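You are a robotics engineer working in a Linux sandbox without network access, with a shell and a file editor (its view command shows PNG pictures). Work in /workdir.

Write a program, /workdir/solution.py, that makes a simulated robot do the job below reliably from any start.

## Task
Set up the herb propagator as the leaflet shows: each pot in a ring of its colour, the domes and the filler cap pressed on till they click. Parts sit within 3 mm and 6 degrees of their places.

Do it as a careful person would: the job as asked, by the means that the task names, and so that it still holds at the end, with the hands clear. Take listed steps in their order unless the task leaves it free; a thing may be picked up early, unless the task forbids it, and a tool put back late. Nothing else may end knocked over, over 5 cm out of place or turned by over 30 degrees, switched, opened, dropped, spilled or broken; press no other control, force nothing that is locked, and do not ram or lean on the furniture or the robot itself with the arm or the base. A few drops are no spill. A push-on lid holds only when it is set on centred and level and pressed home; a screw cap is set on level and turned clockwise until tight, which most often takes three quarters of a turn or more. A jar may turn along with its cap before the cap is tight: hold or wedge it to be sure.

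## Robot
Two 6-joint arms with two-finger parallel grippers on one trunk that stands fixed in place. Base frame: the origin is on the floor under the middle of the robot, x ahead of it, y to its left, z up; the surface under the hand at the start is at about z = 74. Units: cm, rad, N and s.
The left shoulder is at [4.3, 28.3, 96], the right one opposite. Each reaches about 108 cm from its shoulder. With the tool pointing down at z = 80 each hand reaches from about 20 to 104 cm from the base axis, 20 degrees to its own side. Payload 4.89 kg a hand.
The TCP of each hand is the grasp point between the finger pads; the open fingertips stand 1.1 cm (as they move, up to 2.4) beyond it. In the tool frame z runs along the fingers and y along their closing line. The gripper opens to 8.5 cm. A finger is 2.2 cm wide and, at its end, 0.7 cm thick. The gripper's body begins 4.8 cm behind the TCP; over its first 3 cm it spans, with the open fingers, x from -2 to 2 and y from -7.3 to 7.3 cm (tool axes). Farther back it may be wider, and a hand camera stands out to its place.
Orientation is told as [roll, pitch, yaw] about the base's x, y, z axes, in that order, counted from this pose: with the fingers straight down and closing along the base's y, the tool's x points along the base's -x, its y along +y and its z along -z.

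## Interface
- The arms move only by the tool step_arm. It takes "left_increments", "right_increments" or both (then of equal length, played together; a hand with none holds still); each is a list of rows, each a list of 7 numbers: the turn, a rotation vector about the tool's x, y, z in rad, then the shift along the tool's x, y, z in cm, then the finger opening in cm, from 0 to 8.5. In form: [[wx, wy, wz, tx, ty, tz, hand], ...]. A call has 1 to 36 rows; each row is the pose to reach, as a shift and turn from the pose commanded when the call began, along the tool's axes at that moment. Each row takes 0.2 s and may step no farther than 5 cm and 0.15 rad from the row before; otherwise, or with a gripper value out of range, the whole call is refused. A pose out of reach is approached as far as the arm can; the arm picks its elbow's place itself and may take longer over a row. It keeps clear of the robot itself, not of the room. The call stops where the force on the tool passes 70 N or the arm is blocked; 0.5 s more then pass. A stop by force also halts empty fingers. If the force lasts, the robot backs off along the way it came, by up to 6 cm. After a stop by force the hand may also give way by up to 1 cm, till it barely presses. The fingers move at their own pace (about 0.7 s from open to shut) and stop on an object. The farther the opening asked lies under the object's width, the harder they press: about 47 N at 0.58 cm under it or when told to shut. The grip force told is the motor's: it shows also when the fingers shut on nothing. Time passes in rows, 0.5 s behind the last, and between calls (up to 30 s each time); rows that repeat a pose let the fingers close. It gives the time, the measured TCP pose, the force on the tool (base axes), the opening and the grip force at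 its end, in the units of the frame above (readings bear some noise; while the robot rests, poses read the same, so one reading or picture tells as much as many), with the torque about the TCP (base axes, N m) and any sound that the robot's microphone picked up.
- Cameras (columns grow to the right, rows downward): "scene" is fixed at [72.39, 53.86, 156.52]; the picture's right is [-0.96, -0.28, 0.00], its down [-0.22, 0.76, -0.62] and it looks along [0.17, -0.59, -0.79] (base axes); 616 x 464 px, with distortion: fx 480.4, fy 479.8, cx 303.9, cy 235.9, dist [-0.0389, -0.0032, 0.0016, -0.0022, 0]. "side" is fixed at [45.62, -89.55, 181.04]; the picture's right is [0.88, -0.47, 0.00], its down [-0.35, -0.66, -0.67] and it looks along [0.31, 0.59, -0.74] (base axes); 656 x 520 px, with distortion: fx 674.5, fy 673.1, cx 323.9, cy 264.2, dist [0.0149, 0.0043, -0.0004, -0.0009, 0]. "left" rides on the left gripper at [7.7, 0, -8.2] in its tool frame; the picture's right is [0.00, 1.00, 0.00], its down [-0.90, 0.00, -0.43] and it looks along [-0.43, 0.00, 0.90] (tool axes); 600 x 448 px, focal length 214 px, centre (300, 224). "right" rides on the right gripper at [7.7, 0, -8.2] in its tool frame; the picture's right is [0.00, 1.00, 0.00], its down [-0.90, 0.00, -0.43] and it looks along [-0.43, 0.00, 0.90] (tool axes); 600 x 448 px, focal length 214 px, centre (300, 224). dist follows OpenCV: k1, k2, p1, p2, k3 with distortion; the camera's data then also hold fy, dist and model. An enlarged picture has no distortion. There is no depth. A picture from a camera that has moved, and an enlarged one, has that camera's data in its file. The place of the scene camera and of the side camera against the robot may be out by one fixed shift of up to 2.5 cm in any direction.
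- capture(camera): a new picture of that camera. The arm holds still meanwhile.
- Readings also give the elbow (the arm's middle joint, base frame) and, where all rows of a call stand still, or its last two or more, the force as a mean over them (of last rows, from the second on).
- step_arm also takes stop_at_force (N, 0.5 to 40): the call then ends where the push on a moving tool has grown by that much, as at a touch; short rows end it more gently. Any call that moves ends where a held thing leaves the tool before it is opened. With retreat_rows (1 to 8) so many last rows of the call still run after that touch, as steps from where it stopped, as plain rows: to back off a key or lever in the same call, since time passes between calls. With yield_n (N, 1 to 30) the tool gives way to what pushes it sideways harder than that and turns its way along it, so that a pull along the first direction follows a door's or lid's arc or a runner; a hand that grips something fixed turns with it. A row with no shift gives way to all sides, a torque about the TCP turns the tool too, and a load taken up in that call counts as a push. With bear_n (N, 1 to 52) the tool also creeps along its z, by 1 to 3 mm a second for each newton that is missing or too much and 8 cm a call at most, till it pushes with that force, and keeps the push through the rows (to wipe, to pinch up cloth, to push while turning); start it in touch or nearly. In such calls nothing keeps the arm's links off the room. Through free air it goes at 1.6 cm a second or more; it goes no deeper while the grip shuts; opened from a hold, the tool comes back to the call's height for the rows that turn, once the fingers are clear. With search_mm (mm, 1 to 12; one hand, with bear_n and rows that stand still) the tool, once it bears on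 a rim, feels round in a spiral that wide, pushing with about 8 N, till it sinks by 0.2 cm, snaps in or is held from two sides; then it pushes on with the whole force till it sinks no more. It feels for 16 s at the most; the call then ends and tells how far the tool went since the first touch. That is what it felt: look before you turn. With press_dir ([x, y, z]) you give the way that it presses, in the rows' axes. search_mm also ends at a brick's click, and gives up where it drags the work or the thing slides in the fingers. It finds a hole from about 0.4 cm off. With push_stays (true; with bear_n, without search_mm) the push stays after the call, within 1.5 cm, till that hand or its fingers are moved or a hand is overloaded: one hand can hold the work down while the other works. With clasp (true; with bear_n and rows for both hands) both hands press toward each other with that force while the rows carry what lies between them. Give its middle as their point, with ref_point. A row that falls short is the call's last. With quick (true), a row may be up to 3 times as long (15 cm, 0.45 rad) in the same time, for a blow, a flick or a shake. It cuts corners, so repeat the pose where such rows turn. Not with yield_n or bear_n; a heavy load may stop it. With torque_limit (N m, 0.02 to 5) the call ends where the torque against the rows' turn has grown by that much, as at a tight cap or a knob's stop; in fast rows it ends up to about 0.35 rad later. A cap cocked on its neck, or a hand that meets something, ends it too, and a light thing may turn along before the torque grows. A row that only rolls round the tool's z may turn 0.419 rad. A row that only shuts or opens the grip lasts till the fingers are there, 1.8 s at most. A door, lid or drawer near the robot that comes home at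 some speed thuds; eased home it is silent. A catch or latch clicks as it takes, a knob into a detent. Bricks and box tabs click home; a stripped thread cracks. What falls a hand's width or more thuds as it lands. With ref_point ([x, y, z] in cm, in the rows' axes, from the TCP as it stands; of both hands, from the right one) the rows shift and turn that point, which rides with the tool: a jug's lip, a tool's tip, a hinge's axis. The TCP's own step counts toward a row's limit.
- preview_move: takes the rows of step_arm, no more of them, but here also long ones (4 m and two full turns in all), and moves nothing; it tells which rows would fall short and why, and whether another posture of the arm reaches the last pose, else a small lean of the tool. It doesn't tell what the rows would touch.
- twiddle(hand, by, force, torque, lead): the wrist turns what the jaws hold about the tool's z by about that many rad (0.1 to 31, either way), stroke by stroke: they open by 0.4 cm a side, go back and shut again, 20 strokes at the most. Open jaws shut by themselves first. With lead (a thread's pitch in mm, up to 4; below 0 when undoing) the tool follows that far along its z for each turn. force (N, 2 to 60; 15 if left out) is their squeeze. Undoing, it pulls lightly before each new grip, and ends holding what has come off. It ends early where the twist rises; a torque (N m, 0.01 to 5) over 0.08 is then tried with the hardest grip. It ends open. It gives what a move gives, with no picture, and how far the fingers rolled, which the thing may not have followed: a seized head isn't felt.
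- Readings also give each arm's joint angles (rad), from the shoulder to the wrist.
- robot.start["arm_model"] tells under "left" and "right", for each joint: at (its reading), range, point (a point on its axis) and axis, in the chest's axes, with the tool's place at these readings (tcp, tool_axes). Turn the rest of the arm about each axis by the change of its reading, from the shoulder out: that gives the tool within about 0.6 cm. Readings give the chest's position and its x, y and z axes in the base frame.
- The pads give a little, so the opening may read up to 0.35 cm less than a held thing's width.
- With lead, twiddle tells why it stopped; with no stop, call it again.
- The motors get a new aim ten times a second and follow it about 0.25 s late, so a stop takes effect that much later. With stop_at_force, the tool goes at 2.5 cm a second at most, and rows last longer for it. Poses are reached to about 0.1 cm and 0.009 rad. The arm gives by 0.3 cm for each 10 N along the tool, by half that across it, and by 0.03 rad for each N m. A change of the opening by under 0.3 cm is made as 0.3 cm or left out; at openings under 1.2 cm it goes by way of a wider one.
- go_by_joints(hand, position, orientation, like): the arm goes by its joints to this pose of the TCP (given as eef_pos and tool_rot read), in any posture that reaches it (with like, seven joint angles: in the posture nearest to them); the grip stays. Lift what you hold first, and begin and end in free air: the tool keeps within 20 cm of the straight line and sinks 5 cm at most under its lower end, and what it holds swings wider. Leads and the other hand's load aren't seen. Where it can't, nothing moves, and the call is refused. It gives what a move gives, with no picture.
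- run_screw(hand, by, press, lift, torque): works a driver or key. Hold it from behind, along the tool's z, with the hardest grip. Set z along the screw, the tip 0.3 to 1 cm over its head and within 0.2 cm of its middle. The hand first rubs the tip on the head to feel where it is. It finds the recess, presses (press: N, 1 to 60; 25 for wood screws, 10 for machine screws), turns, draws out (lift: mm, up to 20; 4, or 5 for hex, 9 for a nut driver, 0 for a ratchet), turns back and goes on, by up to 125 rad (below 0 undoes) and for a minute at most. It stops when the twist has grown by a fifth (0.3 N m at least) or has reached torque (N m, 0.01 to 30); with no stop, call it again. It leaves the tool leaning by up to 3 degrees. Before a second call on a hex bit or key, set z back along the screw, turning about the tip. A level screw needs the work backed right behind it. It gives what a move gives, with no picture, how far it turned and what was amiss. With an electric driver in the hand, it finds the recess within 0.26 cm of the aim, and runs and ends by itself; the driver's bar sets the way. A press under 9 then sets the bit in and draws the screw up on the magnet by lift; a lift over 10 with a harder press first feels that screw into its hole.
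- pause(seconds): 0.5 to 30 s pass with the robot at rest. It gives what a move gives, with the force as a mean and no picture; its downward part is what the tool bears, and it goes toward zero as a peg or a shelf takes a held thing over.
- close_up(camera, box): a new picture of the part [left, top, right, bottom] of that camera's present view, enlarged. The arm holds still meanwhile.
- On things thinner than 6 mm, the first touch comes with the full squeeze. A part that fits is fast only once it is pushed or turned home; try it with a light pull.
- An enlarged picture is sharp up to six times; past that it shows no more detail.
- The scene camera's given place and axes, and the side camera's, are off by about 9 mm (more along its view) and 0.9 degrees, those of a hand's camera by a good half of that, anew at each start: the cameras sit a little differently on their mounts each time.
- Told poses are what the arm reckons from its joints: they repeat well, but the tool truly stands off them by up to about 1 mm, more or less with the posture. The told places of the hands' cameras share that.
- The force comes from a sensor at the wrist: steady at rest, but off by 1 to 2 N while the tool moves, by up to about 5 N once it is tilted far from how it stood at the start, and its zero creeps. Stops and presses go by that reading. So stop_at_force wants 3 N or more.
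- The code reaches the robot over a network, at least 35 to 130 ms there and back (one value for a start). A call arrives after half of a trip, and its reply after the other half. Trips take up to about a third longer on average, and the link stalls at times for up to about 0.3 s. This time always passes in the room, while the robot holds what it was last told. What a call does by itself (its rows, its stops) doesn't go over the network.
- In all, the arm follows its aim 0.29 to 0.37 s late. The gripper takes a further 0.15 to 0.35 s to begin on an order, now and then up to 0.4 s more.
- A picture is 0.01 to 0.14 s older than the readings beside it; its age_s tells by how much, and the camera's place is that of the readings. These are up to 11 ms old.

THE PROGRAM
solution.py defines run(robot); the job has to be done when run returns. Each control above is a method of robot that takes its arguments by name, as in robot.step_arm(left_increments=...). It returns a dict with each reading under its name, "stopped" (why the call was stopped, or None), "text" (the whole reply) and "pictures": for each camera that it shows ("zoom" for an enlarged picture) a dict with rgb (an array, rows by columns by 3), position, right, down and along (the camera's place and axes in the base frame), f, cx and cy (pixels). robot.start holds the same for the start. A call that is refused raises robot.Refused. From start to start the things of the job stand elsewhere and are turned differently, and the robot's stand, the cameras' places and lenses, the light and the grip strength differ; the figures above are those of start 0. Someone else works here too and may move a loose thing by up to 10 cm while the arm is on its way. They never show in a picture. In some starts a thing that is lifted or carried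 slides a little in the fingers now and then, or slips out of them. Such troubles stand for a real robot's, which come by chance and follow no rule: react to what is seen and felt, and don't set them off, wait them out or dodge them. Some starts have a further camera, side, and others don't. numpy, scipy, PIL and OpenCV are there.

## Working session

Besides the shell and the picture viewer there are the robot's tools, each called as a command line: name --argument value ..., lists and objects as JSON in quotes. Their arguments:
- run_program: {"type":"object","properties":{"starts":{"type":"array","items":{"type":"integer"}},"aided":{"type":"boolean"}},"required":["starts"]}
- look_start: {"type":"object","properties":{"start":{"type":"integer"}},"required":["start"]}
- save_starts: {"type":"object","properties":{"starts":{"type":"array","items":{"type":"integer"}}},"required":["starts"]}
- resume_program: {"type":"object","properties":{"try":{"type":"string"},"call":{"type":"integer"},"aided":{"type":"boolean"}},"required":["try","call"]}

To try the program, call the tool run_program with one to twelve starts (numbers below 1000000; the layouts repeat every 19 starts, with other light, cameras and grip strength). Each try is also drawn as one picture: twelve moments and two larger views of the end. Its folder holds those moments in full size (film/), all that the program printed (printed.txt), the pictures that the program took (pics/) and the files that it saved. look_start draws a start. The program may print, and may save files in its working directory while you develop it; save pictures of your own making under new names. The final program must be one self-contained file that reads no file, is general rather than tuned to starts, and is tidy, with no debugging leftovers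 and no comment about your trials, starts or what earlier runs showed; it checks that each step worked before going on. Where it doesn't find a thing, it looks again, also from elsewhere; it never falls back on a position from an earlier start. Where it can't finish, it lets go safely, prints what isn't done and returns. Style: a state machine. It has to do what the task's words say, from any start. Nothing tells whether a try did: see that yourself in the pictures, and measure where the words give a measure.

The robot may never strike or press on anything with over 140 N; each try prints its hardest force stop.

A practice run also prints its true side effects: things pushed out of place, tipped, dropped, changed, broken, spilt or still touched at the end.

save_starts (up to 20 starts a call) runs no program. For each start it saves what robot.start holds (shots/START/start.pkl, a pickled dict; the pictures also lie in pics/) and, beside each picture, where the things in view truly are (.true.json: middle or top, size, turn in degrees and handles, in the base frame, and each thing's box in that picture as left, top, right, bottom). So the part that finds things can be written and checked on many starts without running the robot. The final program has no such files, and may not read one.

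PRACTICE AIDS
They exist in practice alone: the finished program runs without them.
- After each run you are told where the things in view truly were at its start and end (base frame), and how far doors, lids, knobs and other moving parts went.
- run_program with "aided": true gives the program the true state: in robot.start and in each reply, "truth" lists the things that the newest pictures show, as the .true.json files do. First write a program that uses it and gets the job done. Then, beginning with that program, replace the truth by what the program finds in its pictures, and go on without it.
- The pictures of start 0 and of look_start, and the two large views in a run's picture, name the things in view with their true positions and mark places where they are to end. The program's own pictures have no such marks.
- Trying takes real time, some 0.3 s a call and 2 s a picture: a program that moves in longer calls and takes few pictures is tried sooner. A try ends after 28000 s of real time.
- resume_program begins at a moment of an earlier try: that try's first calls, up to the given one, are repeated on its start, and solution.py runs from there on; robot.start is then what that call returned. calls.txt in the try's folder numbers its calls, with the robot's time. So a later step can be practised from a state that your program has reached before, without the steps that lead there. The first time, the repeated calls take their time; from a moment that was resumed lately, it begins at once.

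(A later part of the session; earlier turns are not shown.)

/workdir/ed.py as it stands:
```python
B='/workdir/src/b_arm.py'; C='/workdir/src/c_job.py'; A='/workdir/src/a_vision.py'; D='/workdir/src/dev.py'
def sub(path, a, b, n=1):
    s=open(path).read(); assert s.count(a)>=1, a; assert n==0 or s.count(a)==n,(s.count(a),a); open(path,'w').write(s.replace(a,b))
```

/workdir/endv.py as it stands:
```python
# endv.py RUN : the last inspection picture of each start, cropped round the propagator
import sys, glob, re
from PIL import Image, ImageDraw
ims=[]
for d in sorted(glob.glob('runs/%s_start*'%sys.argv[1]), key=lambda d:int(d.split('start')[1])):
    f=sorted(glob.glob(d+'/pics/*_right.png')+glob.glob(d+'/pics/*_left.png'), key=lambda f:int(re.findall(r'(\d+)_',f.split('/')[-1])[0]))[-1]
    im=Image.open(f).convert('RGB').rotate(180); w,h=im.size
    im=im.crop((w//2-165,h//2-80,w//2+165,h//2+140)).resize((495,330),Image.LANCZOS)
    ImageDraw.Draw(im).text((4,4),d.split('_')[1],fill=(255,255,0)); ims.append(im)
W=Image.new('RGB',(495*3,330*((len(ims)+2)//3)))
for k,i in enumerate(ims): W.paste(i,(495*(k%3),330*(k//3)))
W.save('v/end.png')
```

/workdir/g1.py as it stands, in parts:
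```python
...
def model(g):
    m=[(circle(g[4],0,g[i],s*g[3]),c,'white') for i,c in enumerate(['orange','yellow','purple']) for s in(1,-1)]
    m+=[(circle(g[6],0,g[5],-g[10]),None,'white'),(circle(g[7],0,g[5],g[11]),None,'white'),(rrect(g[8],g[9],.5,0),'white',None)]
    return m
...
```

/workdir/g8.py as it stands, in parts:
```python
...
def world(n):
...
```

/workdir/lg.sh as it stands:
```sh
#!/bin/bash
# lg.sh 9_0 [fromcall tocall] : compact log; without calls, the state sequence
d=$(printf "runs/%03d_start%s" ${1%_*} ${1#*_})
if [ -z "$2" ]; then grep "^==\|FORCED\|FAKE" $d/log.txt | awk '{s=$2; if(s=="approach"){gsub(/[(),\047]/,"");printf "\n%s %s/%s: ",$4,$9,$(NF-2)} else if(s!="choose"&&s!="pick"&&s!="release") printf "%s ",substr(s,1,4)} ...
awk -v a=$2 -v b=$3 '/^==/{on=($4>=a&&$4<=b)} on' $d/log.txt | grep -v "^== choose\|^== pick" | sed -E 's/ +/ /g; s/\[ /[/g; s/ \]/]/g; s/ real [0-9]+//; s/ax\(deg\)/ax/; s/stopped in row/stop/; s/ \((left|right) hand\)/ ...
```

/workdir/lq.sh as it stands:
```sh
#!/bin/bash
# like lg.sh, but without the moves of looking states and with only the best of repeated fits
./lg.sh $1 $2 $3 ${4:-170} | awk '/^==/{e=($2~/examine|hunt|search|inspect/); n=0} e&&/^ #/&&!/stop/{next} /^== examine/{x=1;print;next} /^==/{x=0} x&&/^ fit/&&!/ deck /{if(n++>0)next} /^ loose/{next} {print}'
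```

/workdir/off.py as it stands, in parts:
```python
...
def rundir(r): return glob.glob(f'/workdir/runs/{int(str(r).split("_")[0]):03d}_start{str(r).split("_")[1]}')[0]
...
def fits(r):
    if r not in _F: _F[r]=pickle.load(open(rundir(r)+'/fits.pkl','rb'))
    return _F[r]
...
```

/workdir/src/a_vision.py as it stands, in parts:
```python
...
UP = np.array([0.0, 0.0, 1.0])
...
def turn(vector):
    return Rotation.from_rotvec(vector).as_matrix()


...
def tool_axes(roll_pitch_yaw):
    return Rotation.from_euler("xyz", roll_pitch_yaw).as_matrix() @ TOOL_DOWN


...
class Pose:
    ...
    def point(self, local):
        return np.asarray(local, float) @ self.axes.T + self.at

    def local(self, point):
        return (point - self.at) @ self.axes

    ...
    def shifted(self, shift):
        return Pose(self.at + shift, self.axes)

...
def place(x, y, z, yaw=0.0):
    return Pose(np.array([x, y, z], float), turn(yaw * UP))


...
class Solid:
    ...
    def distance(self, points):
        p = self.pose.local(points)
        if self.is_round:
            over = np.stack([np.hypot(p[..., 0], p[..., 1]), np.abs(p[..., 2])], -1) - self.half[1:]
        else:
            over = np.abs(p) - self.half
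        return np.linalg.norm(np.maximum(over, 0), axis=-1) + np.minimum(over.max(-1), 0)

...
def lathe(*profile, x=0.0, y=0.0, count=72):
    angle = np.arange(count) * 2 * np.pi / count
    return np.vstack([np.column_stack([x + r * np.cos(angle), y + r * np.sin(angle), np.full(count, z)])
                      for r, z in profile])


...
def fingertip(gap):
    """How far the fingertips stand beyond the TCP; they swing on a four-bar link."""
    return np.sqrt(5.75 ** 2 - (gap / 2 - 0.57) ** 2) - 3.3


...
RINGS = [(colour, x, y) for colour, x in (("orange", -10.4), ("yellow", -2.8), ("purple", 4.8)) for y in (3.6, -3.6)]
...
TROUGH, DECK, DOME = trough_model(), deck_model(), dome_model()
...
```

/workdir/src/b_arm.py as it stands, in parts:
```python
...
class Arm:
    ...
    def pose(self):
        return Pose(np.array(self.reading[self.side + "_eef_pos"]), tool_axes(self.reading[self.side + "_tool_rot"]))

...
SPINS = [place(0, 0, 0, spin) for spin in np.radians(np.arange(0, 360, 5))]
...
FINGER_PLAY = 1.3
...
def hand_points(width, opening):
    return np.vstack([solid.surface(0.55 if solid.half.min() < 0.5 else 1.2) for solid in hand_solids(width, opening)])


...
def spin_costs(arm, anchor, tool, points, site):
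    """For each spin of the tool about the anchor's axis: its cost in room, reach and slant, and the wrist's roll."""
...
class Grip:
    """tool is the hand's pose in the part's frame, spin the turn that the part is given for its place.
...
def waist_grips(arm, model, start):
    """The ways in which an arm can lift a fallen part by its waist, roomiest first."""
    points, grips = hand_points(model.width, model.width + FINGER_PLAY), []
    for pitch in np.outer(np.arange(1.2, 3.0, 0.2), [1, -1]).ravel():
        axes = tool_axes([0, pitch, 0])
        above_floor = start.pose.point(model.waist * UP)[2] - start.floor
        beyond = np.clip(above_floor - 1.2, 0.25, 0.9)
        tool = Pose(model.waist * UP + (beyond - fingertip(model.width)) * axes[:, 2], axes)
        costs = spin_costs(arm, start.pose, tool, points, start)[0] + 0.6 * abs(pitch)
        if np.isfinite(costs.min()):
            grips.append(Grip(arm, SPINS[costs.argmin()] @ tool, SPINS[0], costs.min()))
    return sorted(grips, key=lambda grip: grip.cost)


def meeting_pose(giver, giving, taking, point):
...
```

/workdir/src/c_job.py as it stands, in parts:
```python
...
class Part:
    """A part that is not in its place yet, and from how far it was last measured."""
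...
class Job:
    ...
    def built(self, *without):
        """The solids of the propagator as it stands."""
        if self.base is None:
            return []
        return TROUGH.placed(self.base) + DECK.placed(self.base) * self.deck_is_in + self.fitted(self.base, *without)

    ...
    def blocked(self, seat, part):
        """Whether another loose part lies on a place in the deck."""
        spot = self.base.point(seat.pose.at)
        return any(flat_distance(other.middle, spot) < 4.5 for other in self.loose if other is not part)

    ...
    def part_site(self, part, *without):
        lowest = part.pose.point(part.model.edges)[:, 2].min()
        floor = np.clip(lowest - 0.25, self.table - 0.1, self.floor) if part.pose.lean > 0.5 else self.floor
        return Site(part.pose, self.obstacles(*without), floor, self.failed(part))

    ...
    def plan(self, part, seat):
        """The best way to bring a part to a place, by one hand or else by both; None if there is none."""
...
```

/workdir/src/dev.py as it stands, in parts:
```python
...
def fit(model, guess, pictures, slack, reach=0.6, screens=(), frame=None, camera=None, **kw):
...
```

```bash
cd /workdir; cat spin.py; cat > dz.py <<'EOF'
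# dz.py RUN... : per dome: where it was let go against its pot's true place (aided runs)
import sys,re,numpy as np
exec(open('/workdir/off.py').read())
for r in sys.argv[1:]:
    F=fits(r); o=[]
    L=open(rundir(r)+'/log.txt').read().split('\n')
    for i,l in enumerate(L):
        if l.startswith('== insert') and "('dome'" in l:
            k=int(re.findall(r'fit(\d+) dome',L[i-1])[0]); f=F[k]
            num=lambda s:np.array(re.findall(r'rows \[([^\]]+)\]',s)[0].split(),float)
            a=num(next(x for x in L[i::-1] if 'rows [' in x)); b=num(L[i+1]); p=f['pose'][0]+b-a
            pots=[t for t in f['truth'] if 'pot' in t['name'] and 'deck' not in t['name']]
            t=min(pots,key=lambda t:np.hypot(*(np.array(t['centre'])-p)[:2]))
            d=min((x for x in f['truth'] if 'dome' in x['name']),key=lambda x:np.linalg.norm(np.array(x['centre'])-f['pose'][0]-[0,0,2.4]))
            e=f['pose'][0]+[0,0,2.4]-d['centre']
            o.append('%s z%.2f%s'%((p-t['centre'])[:2].round(2),p[2]-79.6,' e%s'%e.round(2) if np.linalg.norm(e)<1 else ''))
    print(r,'; '.join(o))
EOF
python dz.py 31_72 31_90210 31_66 31_61 | sed -E 's/ +/ /g'; grep "fit.* orange pot" runs/031_start72/log.txt | sed -E 's/ +/ /g' | awk '$5~/8[0-9]\./' | cut -c1-150 | head -6
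```

```text
exec(open('/workdir/off.py').read())
for r in sys.argv[1:]:
    last=[]; out=[]; lastT=None
    for k,f in enumerate(fits(r)):
        T=f['truth']
        if T is None or T==lastT: continue
        lastT=T; ch=[]; n=0
        for t in T:
            if not t['name'].endswith('pot') or not 77.4<t['centre'][2]<78.5: continue
            n+=1; p=next((p for p in last if np.hypot(*(np.array(p['centre'][:2])-t['centre'][:2]))<1.5),None)
            if p: ch.append(abs((t['yaw']-p['yaw']+180)%360-180)); last.remove(p)
            last.append(t)
        if f['state']=='check' and f['model']!='deck': out.append(f['model'][0].upper() if 'pot' not in f['model'] else 'p')
        if ch and max(ch)>2: out.append('[%d %s n%d:%d]'%(k,f['state'][:3],sum(c>2 for c in ch),max(ch)))
    print(r,' '.join(out))
31_72 [-0.25 0.07] z0.65; [-0.13 0.13] z0.67 e[-0.09 0.1 0.1 ]; [-0.2 0.03] z0.62 e[-0.02 0.04 0.06]; [-0.05 0.1 ] z0.66 e[-0.08 -0.01 0.03]; [-0.23 0.2 ] z0.58 e[-0.08 -0.01 -0.02]; [-0.17 0.18] z0.74 e[0.03 0.01 0.18]
31_90210 [0.06 0.06] z0.78; [-0.03 -0.05] z0.73 e[-0.03 0. -0.05]; [-0.12 -0.09] z0.65 e[-0.08 -0.03 0.05]; [0.14 0.13] z0.76 e[-0.01 0.11 0.14]; [-0.06 0.17] z0.76 e[0.06 0.03 0.17]; [ 0. -0.17] z0.62 e[-0.04 -0.04 0.02]
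31_66 [0.02 0.02] z0.67 e[-0.03 0.1 0.06]; [0.11 0.04] z0.77 e[0.11 0.08 0.02]; [ 0. -0.06] z0.68; [ 0.07 -0.04] z0.70 e[-0.02 0.05 0.13]; [-0.09 0.06] z0.75 e[-0.05 0.01 0.04]; [ 0.08 -0.04] z0.74 e[-0. -0.05 0.03]
31_61 [ 0.07 -0.11] z0.68 e[ 0. -0.07 0.08]; [ 0.06 -0.05] z0.75 e[0.09 0.07 0.14]; [ 0.14 -0.02] z0.75; [ 0.12 -0.17] z0.67 e[ 0.04 -0.03 0.05]; [ 0.07 -0.08] z0.70 e[-0.05 -0.03 0.14]; [ 0.14 -0.02] z0.77 e[ 0.05 -0.03 0.05]
```

```bash
cd /workdir; ./lq.sh 31_72 262 420 140 | grep "^== \(examine\|nudge\|make\|search\|hunt\|press\|give\)\|clues\|fit.* dome.*\[0 0 [0-9]*\]/\[0 0 [1-9]" | cut -c1-140 | head -24; python endv.py 031
```

```text
== press call 268 t 477 ('dome', 'on the pot in the back orange ring', 2)
== press call 292 t 517 ('dome', 'on the pot in the back yellow ring', 1)
== press call 315 t 562 ('dome', 'on the pot in the front orange ring', 1)
== press call 339 t 601 ('dome', 'on the pot in the back purple ring', 1)
== press call 363 t 641 ('dome', 'on the pot in the front yellow ring', 1)
== make_room call 369 t 649 None
== nudge call 369 t 649 None
== examine call 369 t 649 None
 clues [('dome', [85.1, 8.9, 80.1])]
 fit220 dome p139 s0.36 [92.32 8.68 79.01] d [-0.43 -0.18 0.85] ax [-49.7 0.7] [0 0 35]/[0 0 90] ERR [0.94 -3.69 -4.18] tilt 0 
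== search call 376 t 658 None
== hunt call 418 t 748 None
```

View /workdir/v/end.png

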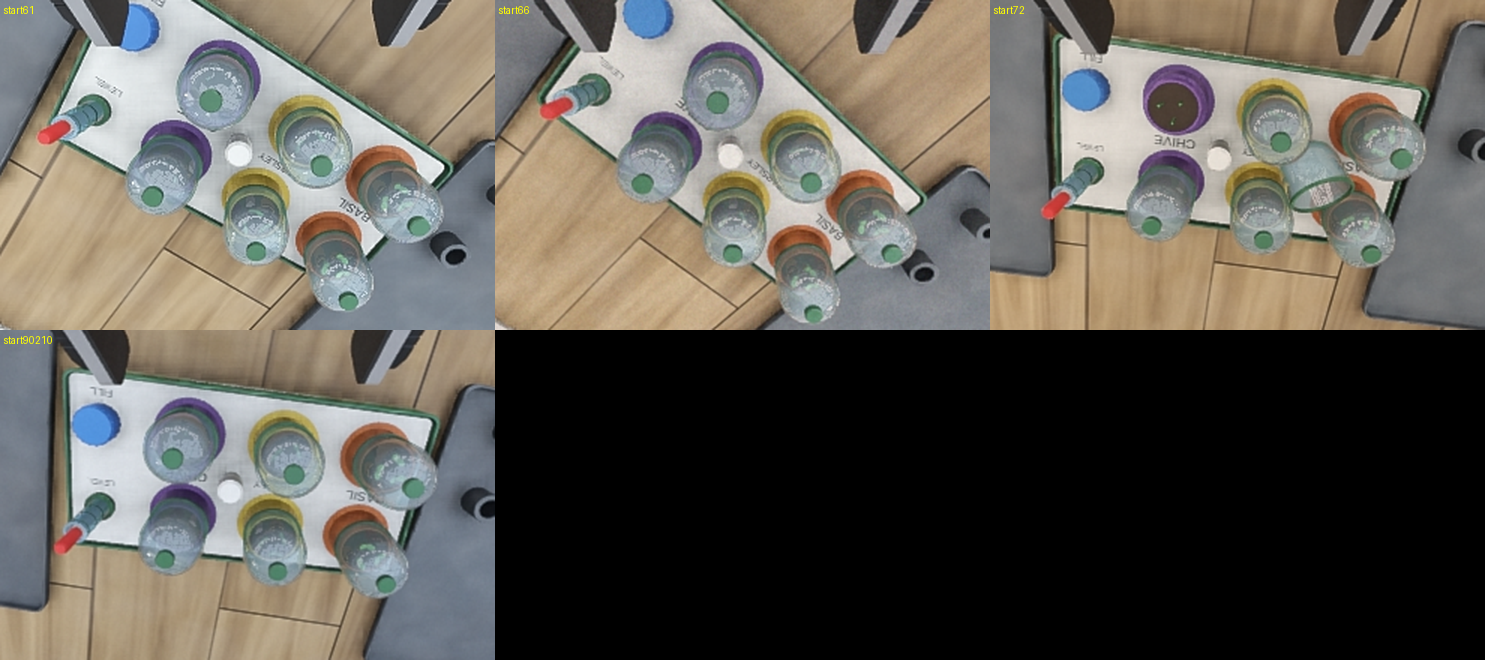

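```bash
cd /workdir
cat > dt.py <<'EOF'
# dt.py RUN... : pots' measured (and true) offsets in their rings; tracking error of the dome inserts
import sys,re,glob,numpy as np
exec(open('/workdir/off.py').read())
RG=np.array([[x,y,0] for _,x,y in RINGS]); M=[];TR=[];TU=[]
for r in sys.argv[1:]:
    F=fits(r); L=open(rundir(r)+'/log.txt').read().split('\n'); off={}; o=[]
    for k,f in enumerate(F):
        if f['state']=='check' and 'pot' in f['model'] and F[k-1]['model']=='deck':
            B=Pose(*F[k-1]['pose']); l=B.local(f['pose'][0]); n=np.linalg.norm((RG-l)[:,:2],axis=1).argmin(); off[n]=B.axes@((l-RG[n])*[1,1,0]); M.append(off[n][:2])
    for i,l in enumerate(L):
        if l.startswith('== insert') and "('dome'" in l:
            m=re.findall(r'fit(\d+) dome',L[i-1])
            if not m or F[int(m[0])-1]['model']!='deck': continue
            k=int(m[0]); f=F[k]; B=Pose(*F[k-1]['pose'])
            num=lambda s:np.array(re.findall(r'rows \[([^\]]+)\]',s)[0].split(),float)
            a=num(next(x for x in L[i::-1] if 'rows [' in x)); b=num(L[i+1]); p=f['pose'][0]+b-a
            P=Pose(*f['pose']); p=p+(P.axis-UP)*1.7
            n=np.linalg.norm((B.point(RG)-p)[:,:2],axis=1).argmin(); t=(p-B.point(RG[n])-off.get(n,0))[:2]; TR.append(t)
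            o.append('f%s t%s'%(off.get(n,np.zeros(3))[:2].round(2),t.round(2)))
    if r=='31_72': print(r,' '.join(o))
M,TR=np.array(M),np.array(TR); print('filled mean',M.mean(0),'sd',M.std(0),'max',np.linalg.norm(M,axis=1).max(),'| tracking mean',TR.mean(0),'sd',TR.std(0),'max',np.linalg.norm(TR,axis=1).max(),len(TR))
EOF
python dt.py 31_72 31_90210 31_66 31_61 30_64 30_65 30_66 30_67 30_68 30_69 30_70 30_71 30_72 30_4811 30_777001 | sed -E 's/ +/ /g'
```

```text
31_72 f[-0.05 0.05] t[-0.14 0.02] f[-0.05 0.05] t[-0.05 0. ] f[-0.02 -0.03] t[-0.07 0.08] f[-0. 0.02] t[-0. 0.] f[-0.07 0.05] t[-0.04 0.08] f[-0.11 0.03] t[0.01 0.08]
filled mean [0.005 0.012] sd [0.042 0.039] max 0.11597512388198629 | tracking mean [ 0.009 -0. ] sd [0.048 0.056] max 0.15807015160328555 90
```

```bash
cd /workdir; cat > h10.py <<'EOF'
# h10.py SEED N : a dome thrown into a pocket between the pots; is there a plan?
exec(open('g8.py').read().split("if __name__")[0])
rng=np.random.default_rng(int(sys.argv[1])); res=[]
for it in range(int(sys.argv[2])):
    n=15 if it==0 else int(rng.integers(19)); j=world(n); j.arms[1].camera.calibrated=True; t=time.time()
    for s in j.seats[:8]: s.filled=s.target; s.clicked=True; j.loose.remove(next(p for p in j.loose if p.model is s.model))
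    j.loose.remove(next(p for p in j.loose if p.model is DOME)); nd=0
    if it==0:
        j.base=place(85.52,1.98,77.73,np.radians(-90.17)); z=np.array([-.534,-.215,0]); z[2]=-np.sqrt(1-z@z)
        q=Pose(np.array([86.34,9.36,82.02]),Rotation.align_vectors([z],[UP])[0].as_matrix()); lean=145
    else:
        nd=int(rng.choice((0,0,1,2,3)))
        for s in sorted(j.seats[8:14],key=lambda s:-np.linalg.norm((j.base.point(s.pose.at)-j.arms[1].base)[:2]))[:nd]:
            s.filled=s.target; s.clicked=True; j.loose.remove(next(p for p in j.loose if p.model is DOME))
        S=DOME.edges; S=np.vstack([S,lathe((2.39,2.6),(1.7,4.0),count=24)]); obs=[o for o in j.built() if not(o.is_round and abs(o.half[0]-1.5)<.01)]
        lean=rng.choice((0,20,100,120,145,145,160,180)); ax=turn(rng.uniform(0,6.28)*UP)@turn([0,np.radians(lean),0]); cx=rng.choice((-6.6,-6.6,1.0,9.5)); best=None
        for _ in range(25):
            q=Pose(j.base.point([cx,0,9])+np.r_[rng.normal(size=2)*.6,0]-ax@[0,0,2.2],ax)
            for _ in range(40):
                d=min(o.distance(q.point(S)).min() for o in obs)
                if d<.03: break
                q=q.shifted(-d*UP)
            if best is None or q.at[2]<best.at[2]: best=q
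        q=best
    part=Part(DOME,q); j.loose.append(part); seat=next(s for s in j.present_step if not j.blocked(s,part)) if any(not j.blocked(s,part) for s in j.present_step) else None
    w=[len(waist_grips(a,DOME,j.part_site(part))) for a in j.arms] if lean>30 else '-'
    g=seat and j.plan(part,seat); res.append(bool(g))
    print(n,'domes',nd,'lean',lean,j.base.local(part.middle).round(1),'waist',w,'NOSEAT' if not seat else ('OK%s %.1f'%('h'*bool(g.next_grip),g.cost) if g else 'none'),'%.0fs'%(time.time()-t),flush=True)
print(np.mean(res))
EOF
timeout 570 python h10.py 1 16
```

```text
15 domes 0 lean 145 [-6.9 -0.5  2.3] waist [0, 0] none 1s
8 domes 1 lean 160 [ 8.9 -0.7  2.5] waist [8, 8] OKh 3.8 5s
6 domes 0 lean 120 [-6.7  0.8  2.5] waist [0, 0] none 1s
16 domes 0 lean 160 [ 9.8 -0.1  2.5] waist [7, 8] OKh 3.1 4s
0 domes 2 lean 160 [2.6 0.5 4.4] waist [8, 9] OKh 3.4 6s
10 domes 0 lean 180 [-6.4 -0.1  2.4] waist [6, 5] OKh 5.5 4s
14 domes 0 lean 180 [-6.8 -0.4  2.4] waist [6, 5] OKh 5.3 4s
5 domes 0 lean 120 [-6.7 -0.8  2.4] waist [0, 0] none 1s
4 domes 3 lean 0 [ 1.2 -0.1  2.4] waist - none 1s
3 domes 0 lean 180 [-6.8 -0.4  2.4] waist [6, 5] OKh 5.5 4s
4 domes 0 lean 145 [-6.8 -0.1  2.3] waist [0, 0] none 2s
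11 domes 3 lean 160 [-6.6 -0.6  2.5] waist [0, 0] none 3s
3 domes 0 lean 180 [ 9.4 -0.6  2.4] waist [7, 8] OKh 3.0 5s
15 domes 0 lean 145 [ 1.  -1.2  4.7] waist [12, 14] OKh 2.5 4s
3 domes 3 lean 180 [8.9 0.3 2.4] waist [6, 8] OKh 3.0 5s
5 domes 3 lean 100 [-5.9 -0.4  2.4] waist [0, 0] none 2s
0.5625
```

```bash
cd /workdir; cat > /tmp/p.py <<'EOF'
from ed import *
sub(B, '''    points, grips = hand_points(model.width, model.width + FINGER_PLAY), []
    for pitch in np.outer(np.arange(1.2, 3.0, 0.2), [1, -1]).ravel():
        axes = tool_axes([0, pitch, 0])
        above_floor = start.pose.point(model.waist * UP)[2] - start.floor
        beyond = np.clip(above_floor - 1.2, 0.25, 0.9)
        tool = Pose(model.waist * UP + (beyond - fingertip(model.width)) * axes[:, 2], axes)
        costs = spin_costs(arm, start.pose, tool, points, start)[0] + 0.6 * abs(pitch)
        if np.isfinite(costs.min()):
            grips.append(Grip(arm, SPINS[costs.argmin()] @ tool, SPINS[0], costs.min()))
''', '''    points, grips = hand_points(model.width, model.width + FINGER_PLAY), []
    deepest = np.clip(start.pose.point(model.waist * UP)[2] - start.floor - 1.2, 0.25, 0.9)
    for pitch in np.outer(np.arange(1.2, 3.0, 0.2), [1, -1]).ravel():
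        axes = tool_axes([0, pitch, 0])
        by_the_rim = (-0.4,) if model is DOME and abs(pitch) > 2.1 else ()
        for beyond in dict.fromkeys((deepest, 0.25, *by_the_rim)):
            tool = Pose(model.waist * UP + (beyond - fingertip(model.width)) * axes[:, 2], axes)
            costs = spin_costs(arm, start.pose, tool, points, start)[0] + 0.6 * abs(pitch) + 2 * (deepest - beyond)
            if np.isfinite(costs.min()):
                grips.append(Grip(arm, SPINS[costs.argmin()] @ tool, SPINS[0], costs.min()))
                break
''')
EOF
PYTHONPATH=. python /tmp/p.py; timeout 570 python h10.py 1 16
```

```text
15 domes 0 lean 145 [-6.9 -0.5  2.3] waist [6, 0] OKh 7.3 3s
8 domes 1 lean 160 [ 8.9 -0.7  2.5] waist [8, 8] OKh 3.8 6s
6 domes 0 lean 120 [-6.7  0.8  2.5] waist [2, 2] OKh 8.4 6s
16 domes 0 lean 160 [ 9.8 -0.1  2.5] waist [8, 10] OKh 3.1 5s
0 domes 2 lean 160 [2.6 0.5 4.4] waist [10, 11] OKh 3.4 6s
10 domes 0 lean 180 [-6.4 -0.1  2.4] waist [6, 5] OKh 5.5 5s
14 domes 0 lean 180 [-6.8 -0.4  2.4] waist [6, 6] OKh 5.3 4s
5 domes 0 lean 120 [-6.7 -0.8  2.4] waist [0, 0] none 2s
4 domes 3 lean 0 [ 1.2 -0.1  2.4] waist - none 1s
3 domes 0 lean 180 [-6.8 -0.4  2.4] waist [6, 6] OKh 5.5 5s
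4 domes 0 lean 145 [-6.8 -0.1  2.3] waist [4, 11] OKh 5.9 6s
11 domes 3 lean 160 [-6.6 -0.6  2.5] waist [4, 4] OKh 8.2 9s
3 domes 0 lean 180 [ 9.4 -0.6  2.4] waist [8, 8] OKh 3.0 5s
15 domes 0 lean 145 [ 1.  -1.2  4.7] waist [12, 14] OKh 2.5 4s
3 domes 3 lean 180 [8.9 0.3 2.4] waist [8, 8] OKh 3.0 6s
5 domes 3 lean 100 [-5.9 -0.4  2.4] waist [0, 0] none 3s
0.8125
```

```bash
cd /workdir && ls && cat build.sh && wc -l src/*.py
```

```text
__pycache__
bak
build.sh
cal8.pkl
calL.npy
calR.npy
core.py
dims.py
dm.py
dt.py
dz.py
e1.py
e2.py
e3.py
ed.py
endv.py
eng.py
exp.sh
fd.py
g1.py
g10.py
g2.py
g3.py
g4.py
g5.py
g6.py
g7.py
g8.py
g9.py
h1.py
h10.py
h2.py
h3.py
h4.py
h5.py
h6.py
h7.py
h8.py
h9.py
lg.sh
lib0.py
lq.sh
mont.py
off.py
pics
pk.py
runs
sf.py
shots
solution.py
spin.py
src
start0
t0.py
t0.txt
t1.py
tr.py
v
#!/bin/sh
# build.sh [dev [drop probability]]
cd /workdir; cat src/a_vision.py src/b_arm.py src/c_job.py > solution.py
[ "$1" = dev ] && sed "s/DROPS/${2:-0}/; s/MOVES/${3:-0}/" src/dev.py >> solution.py
python -m py_compile solution.py; wc -l solution.py
  665 src/a_vision.py
  353 src/b_arm.py
  862 src/c_job.py
  116 src/dev.py
   16 src/exp_lib.py
 2012 total
```

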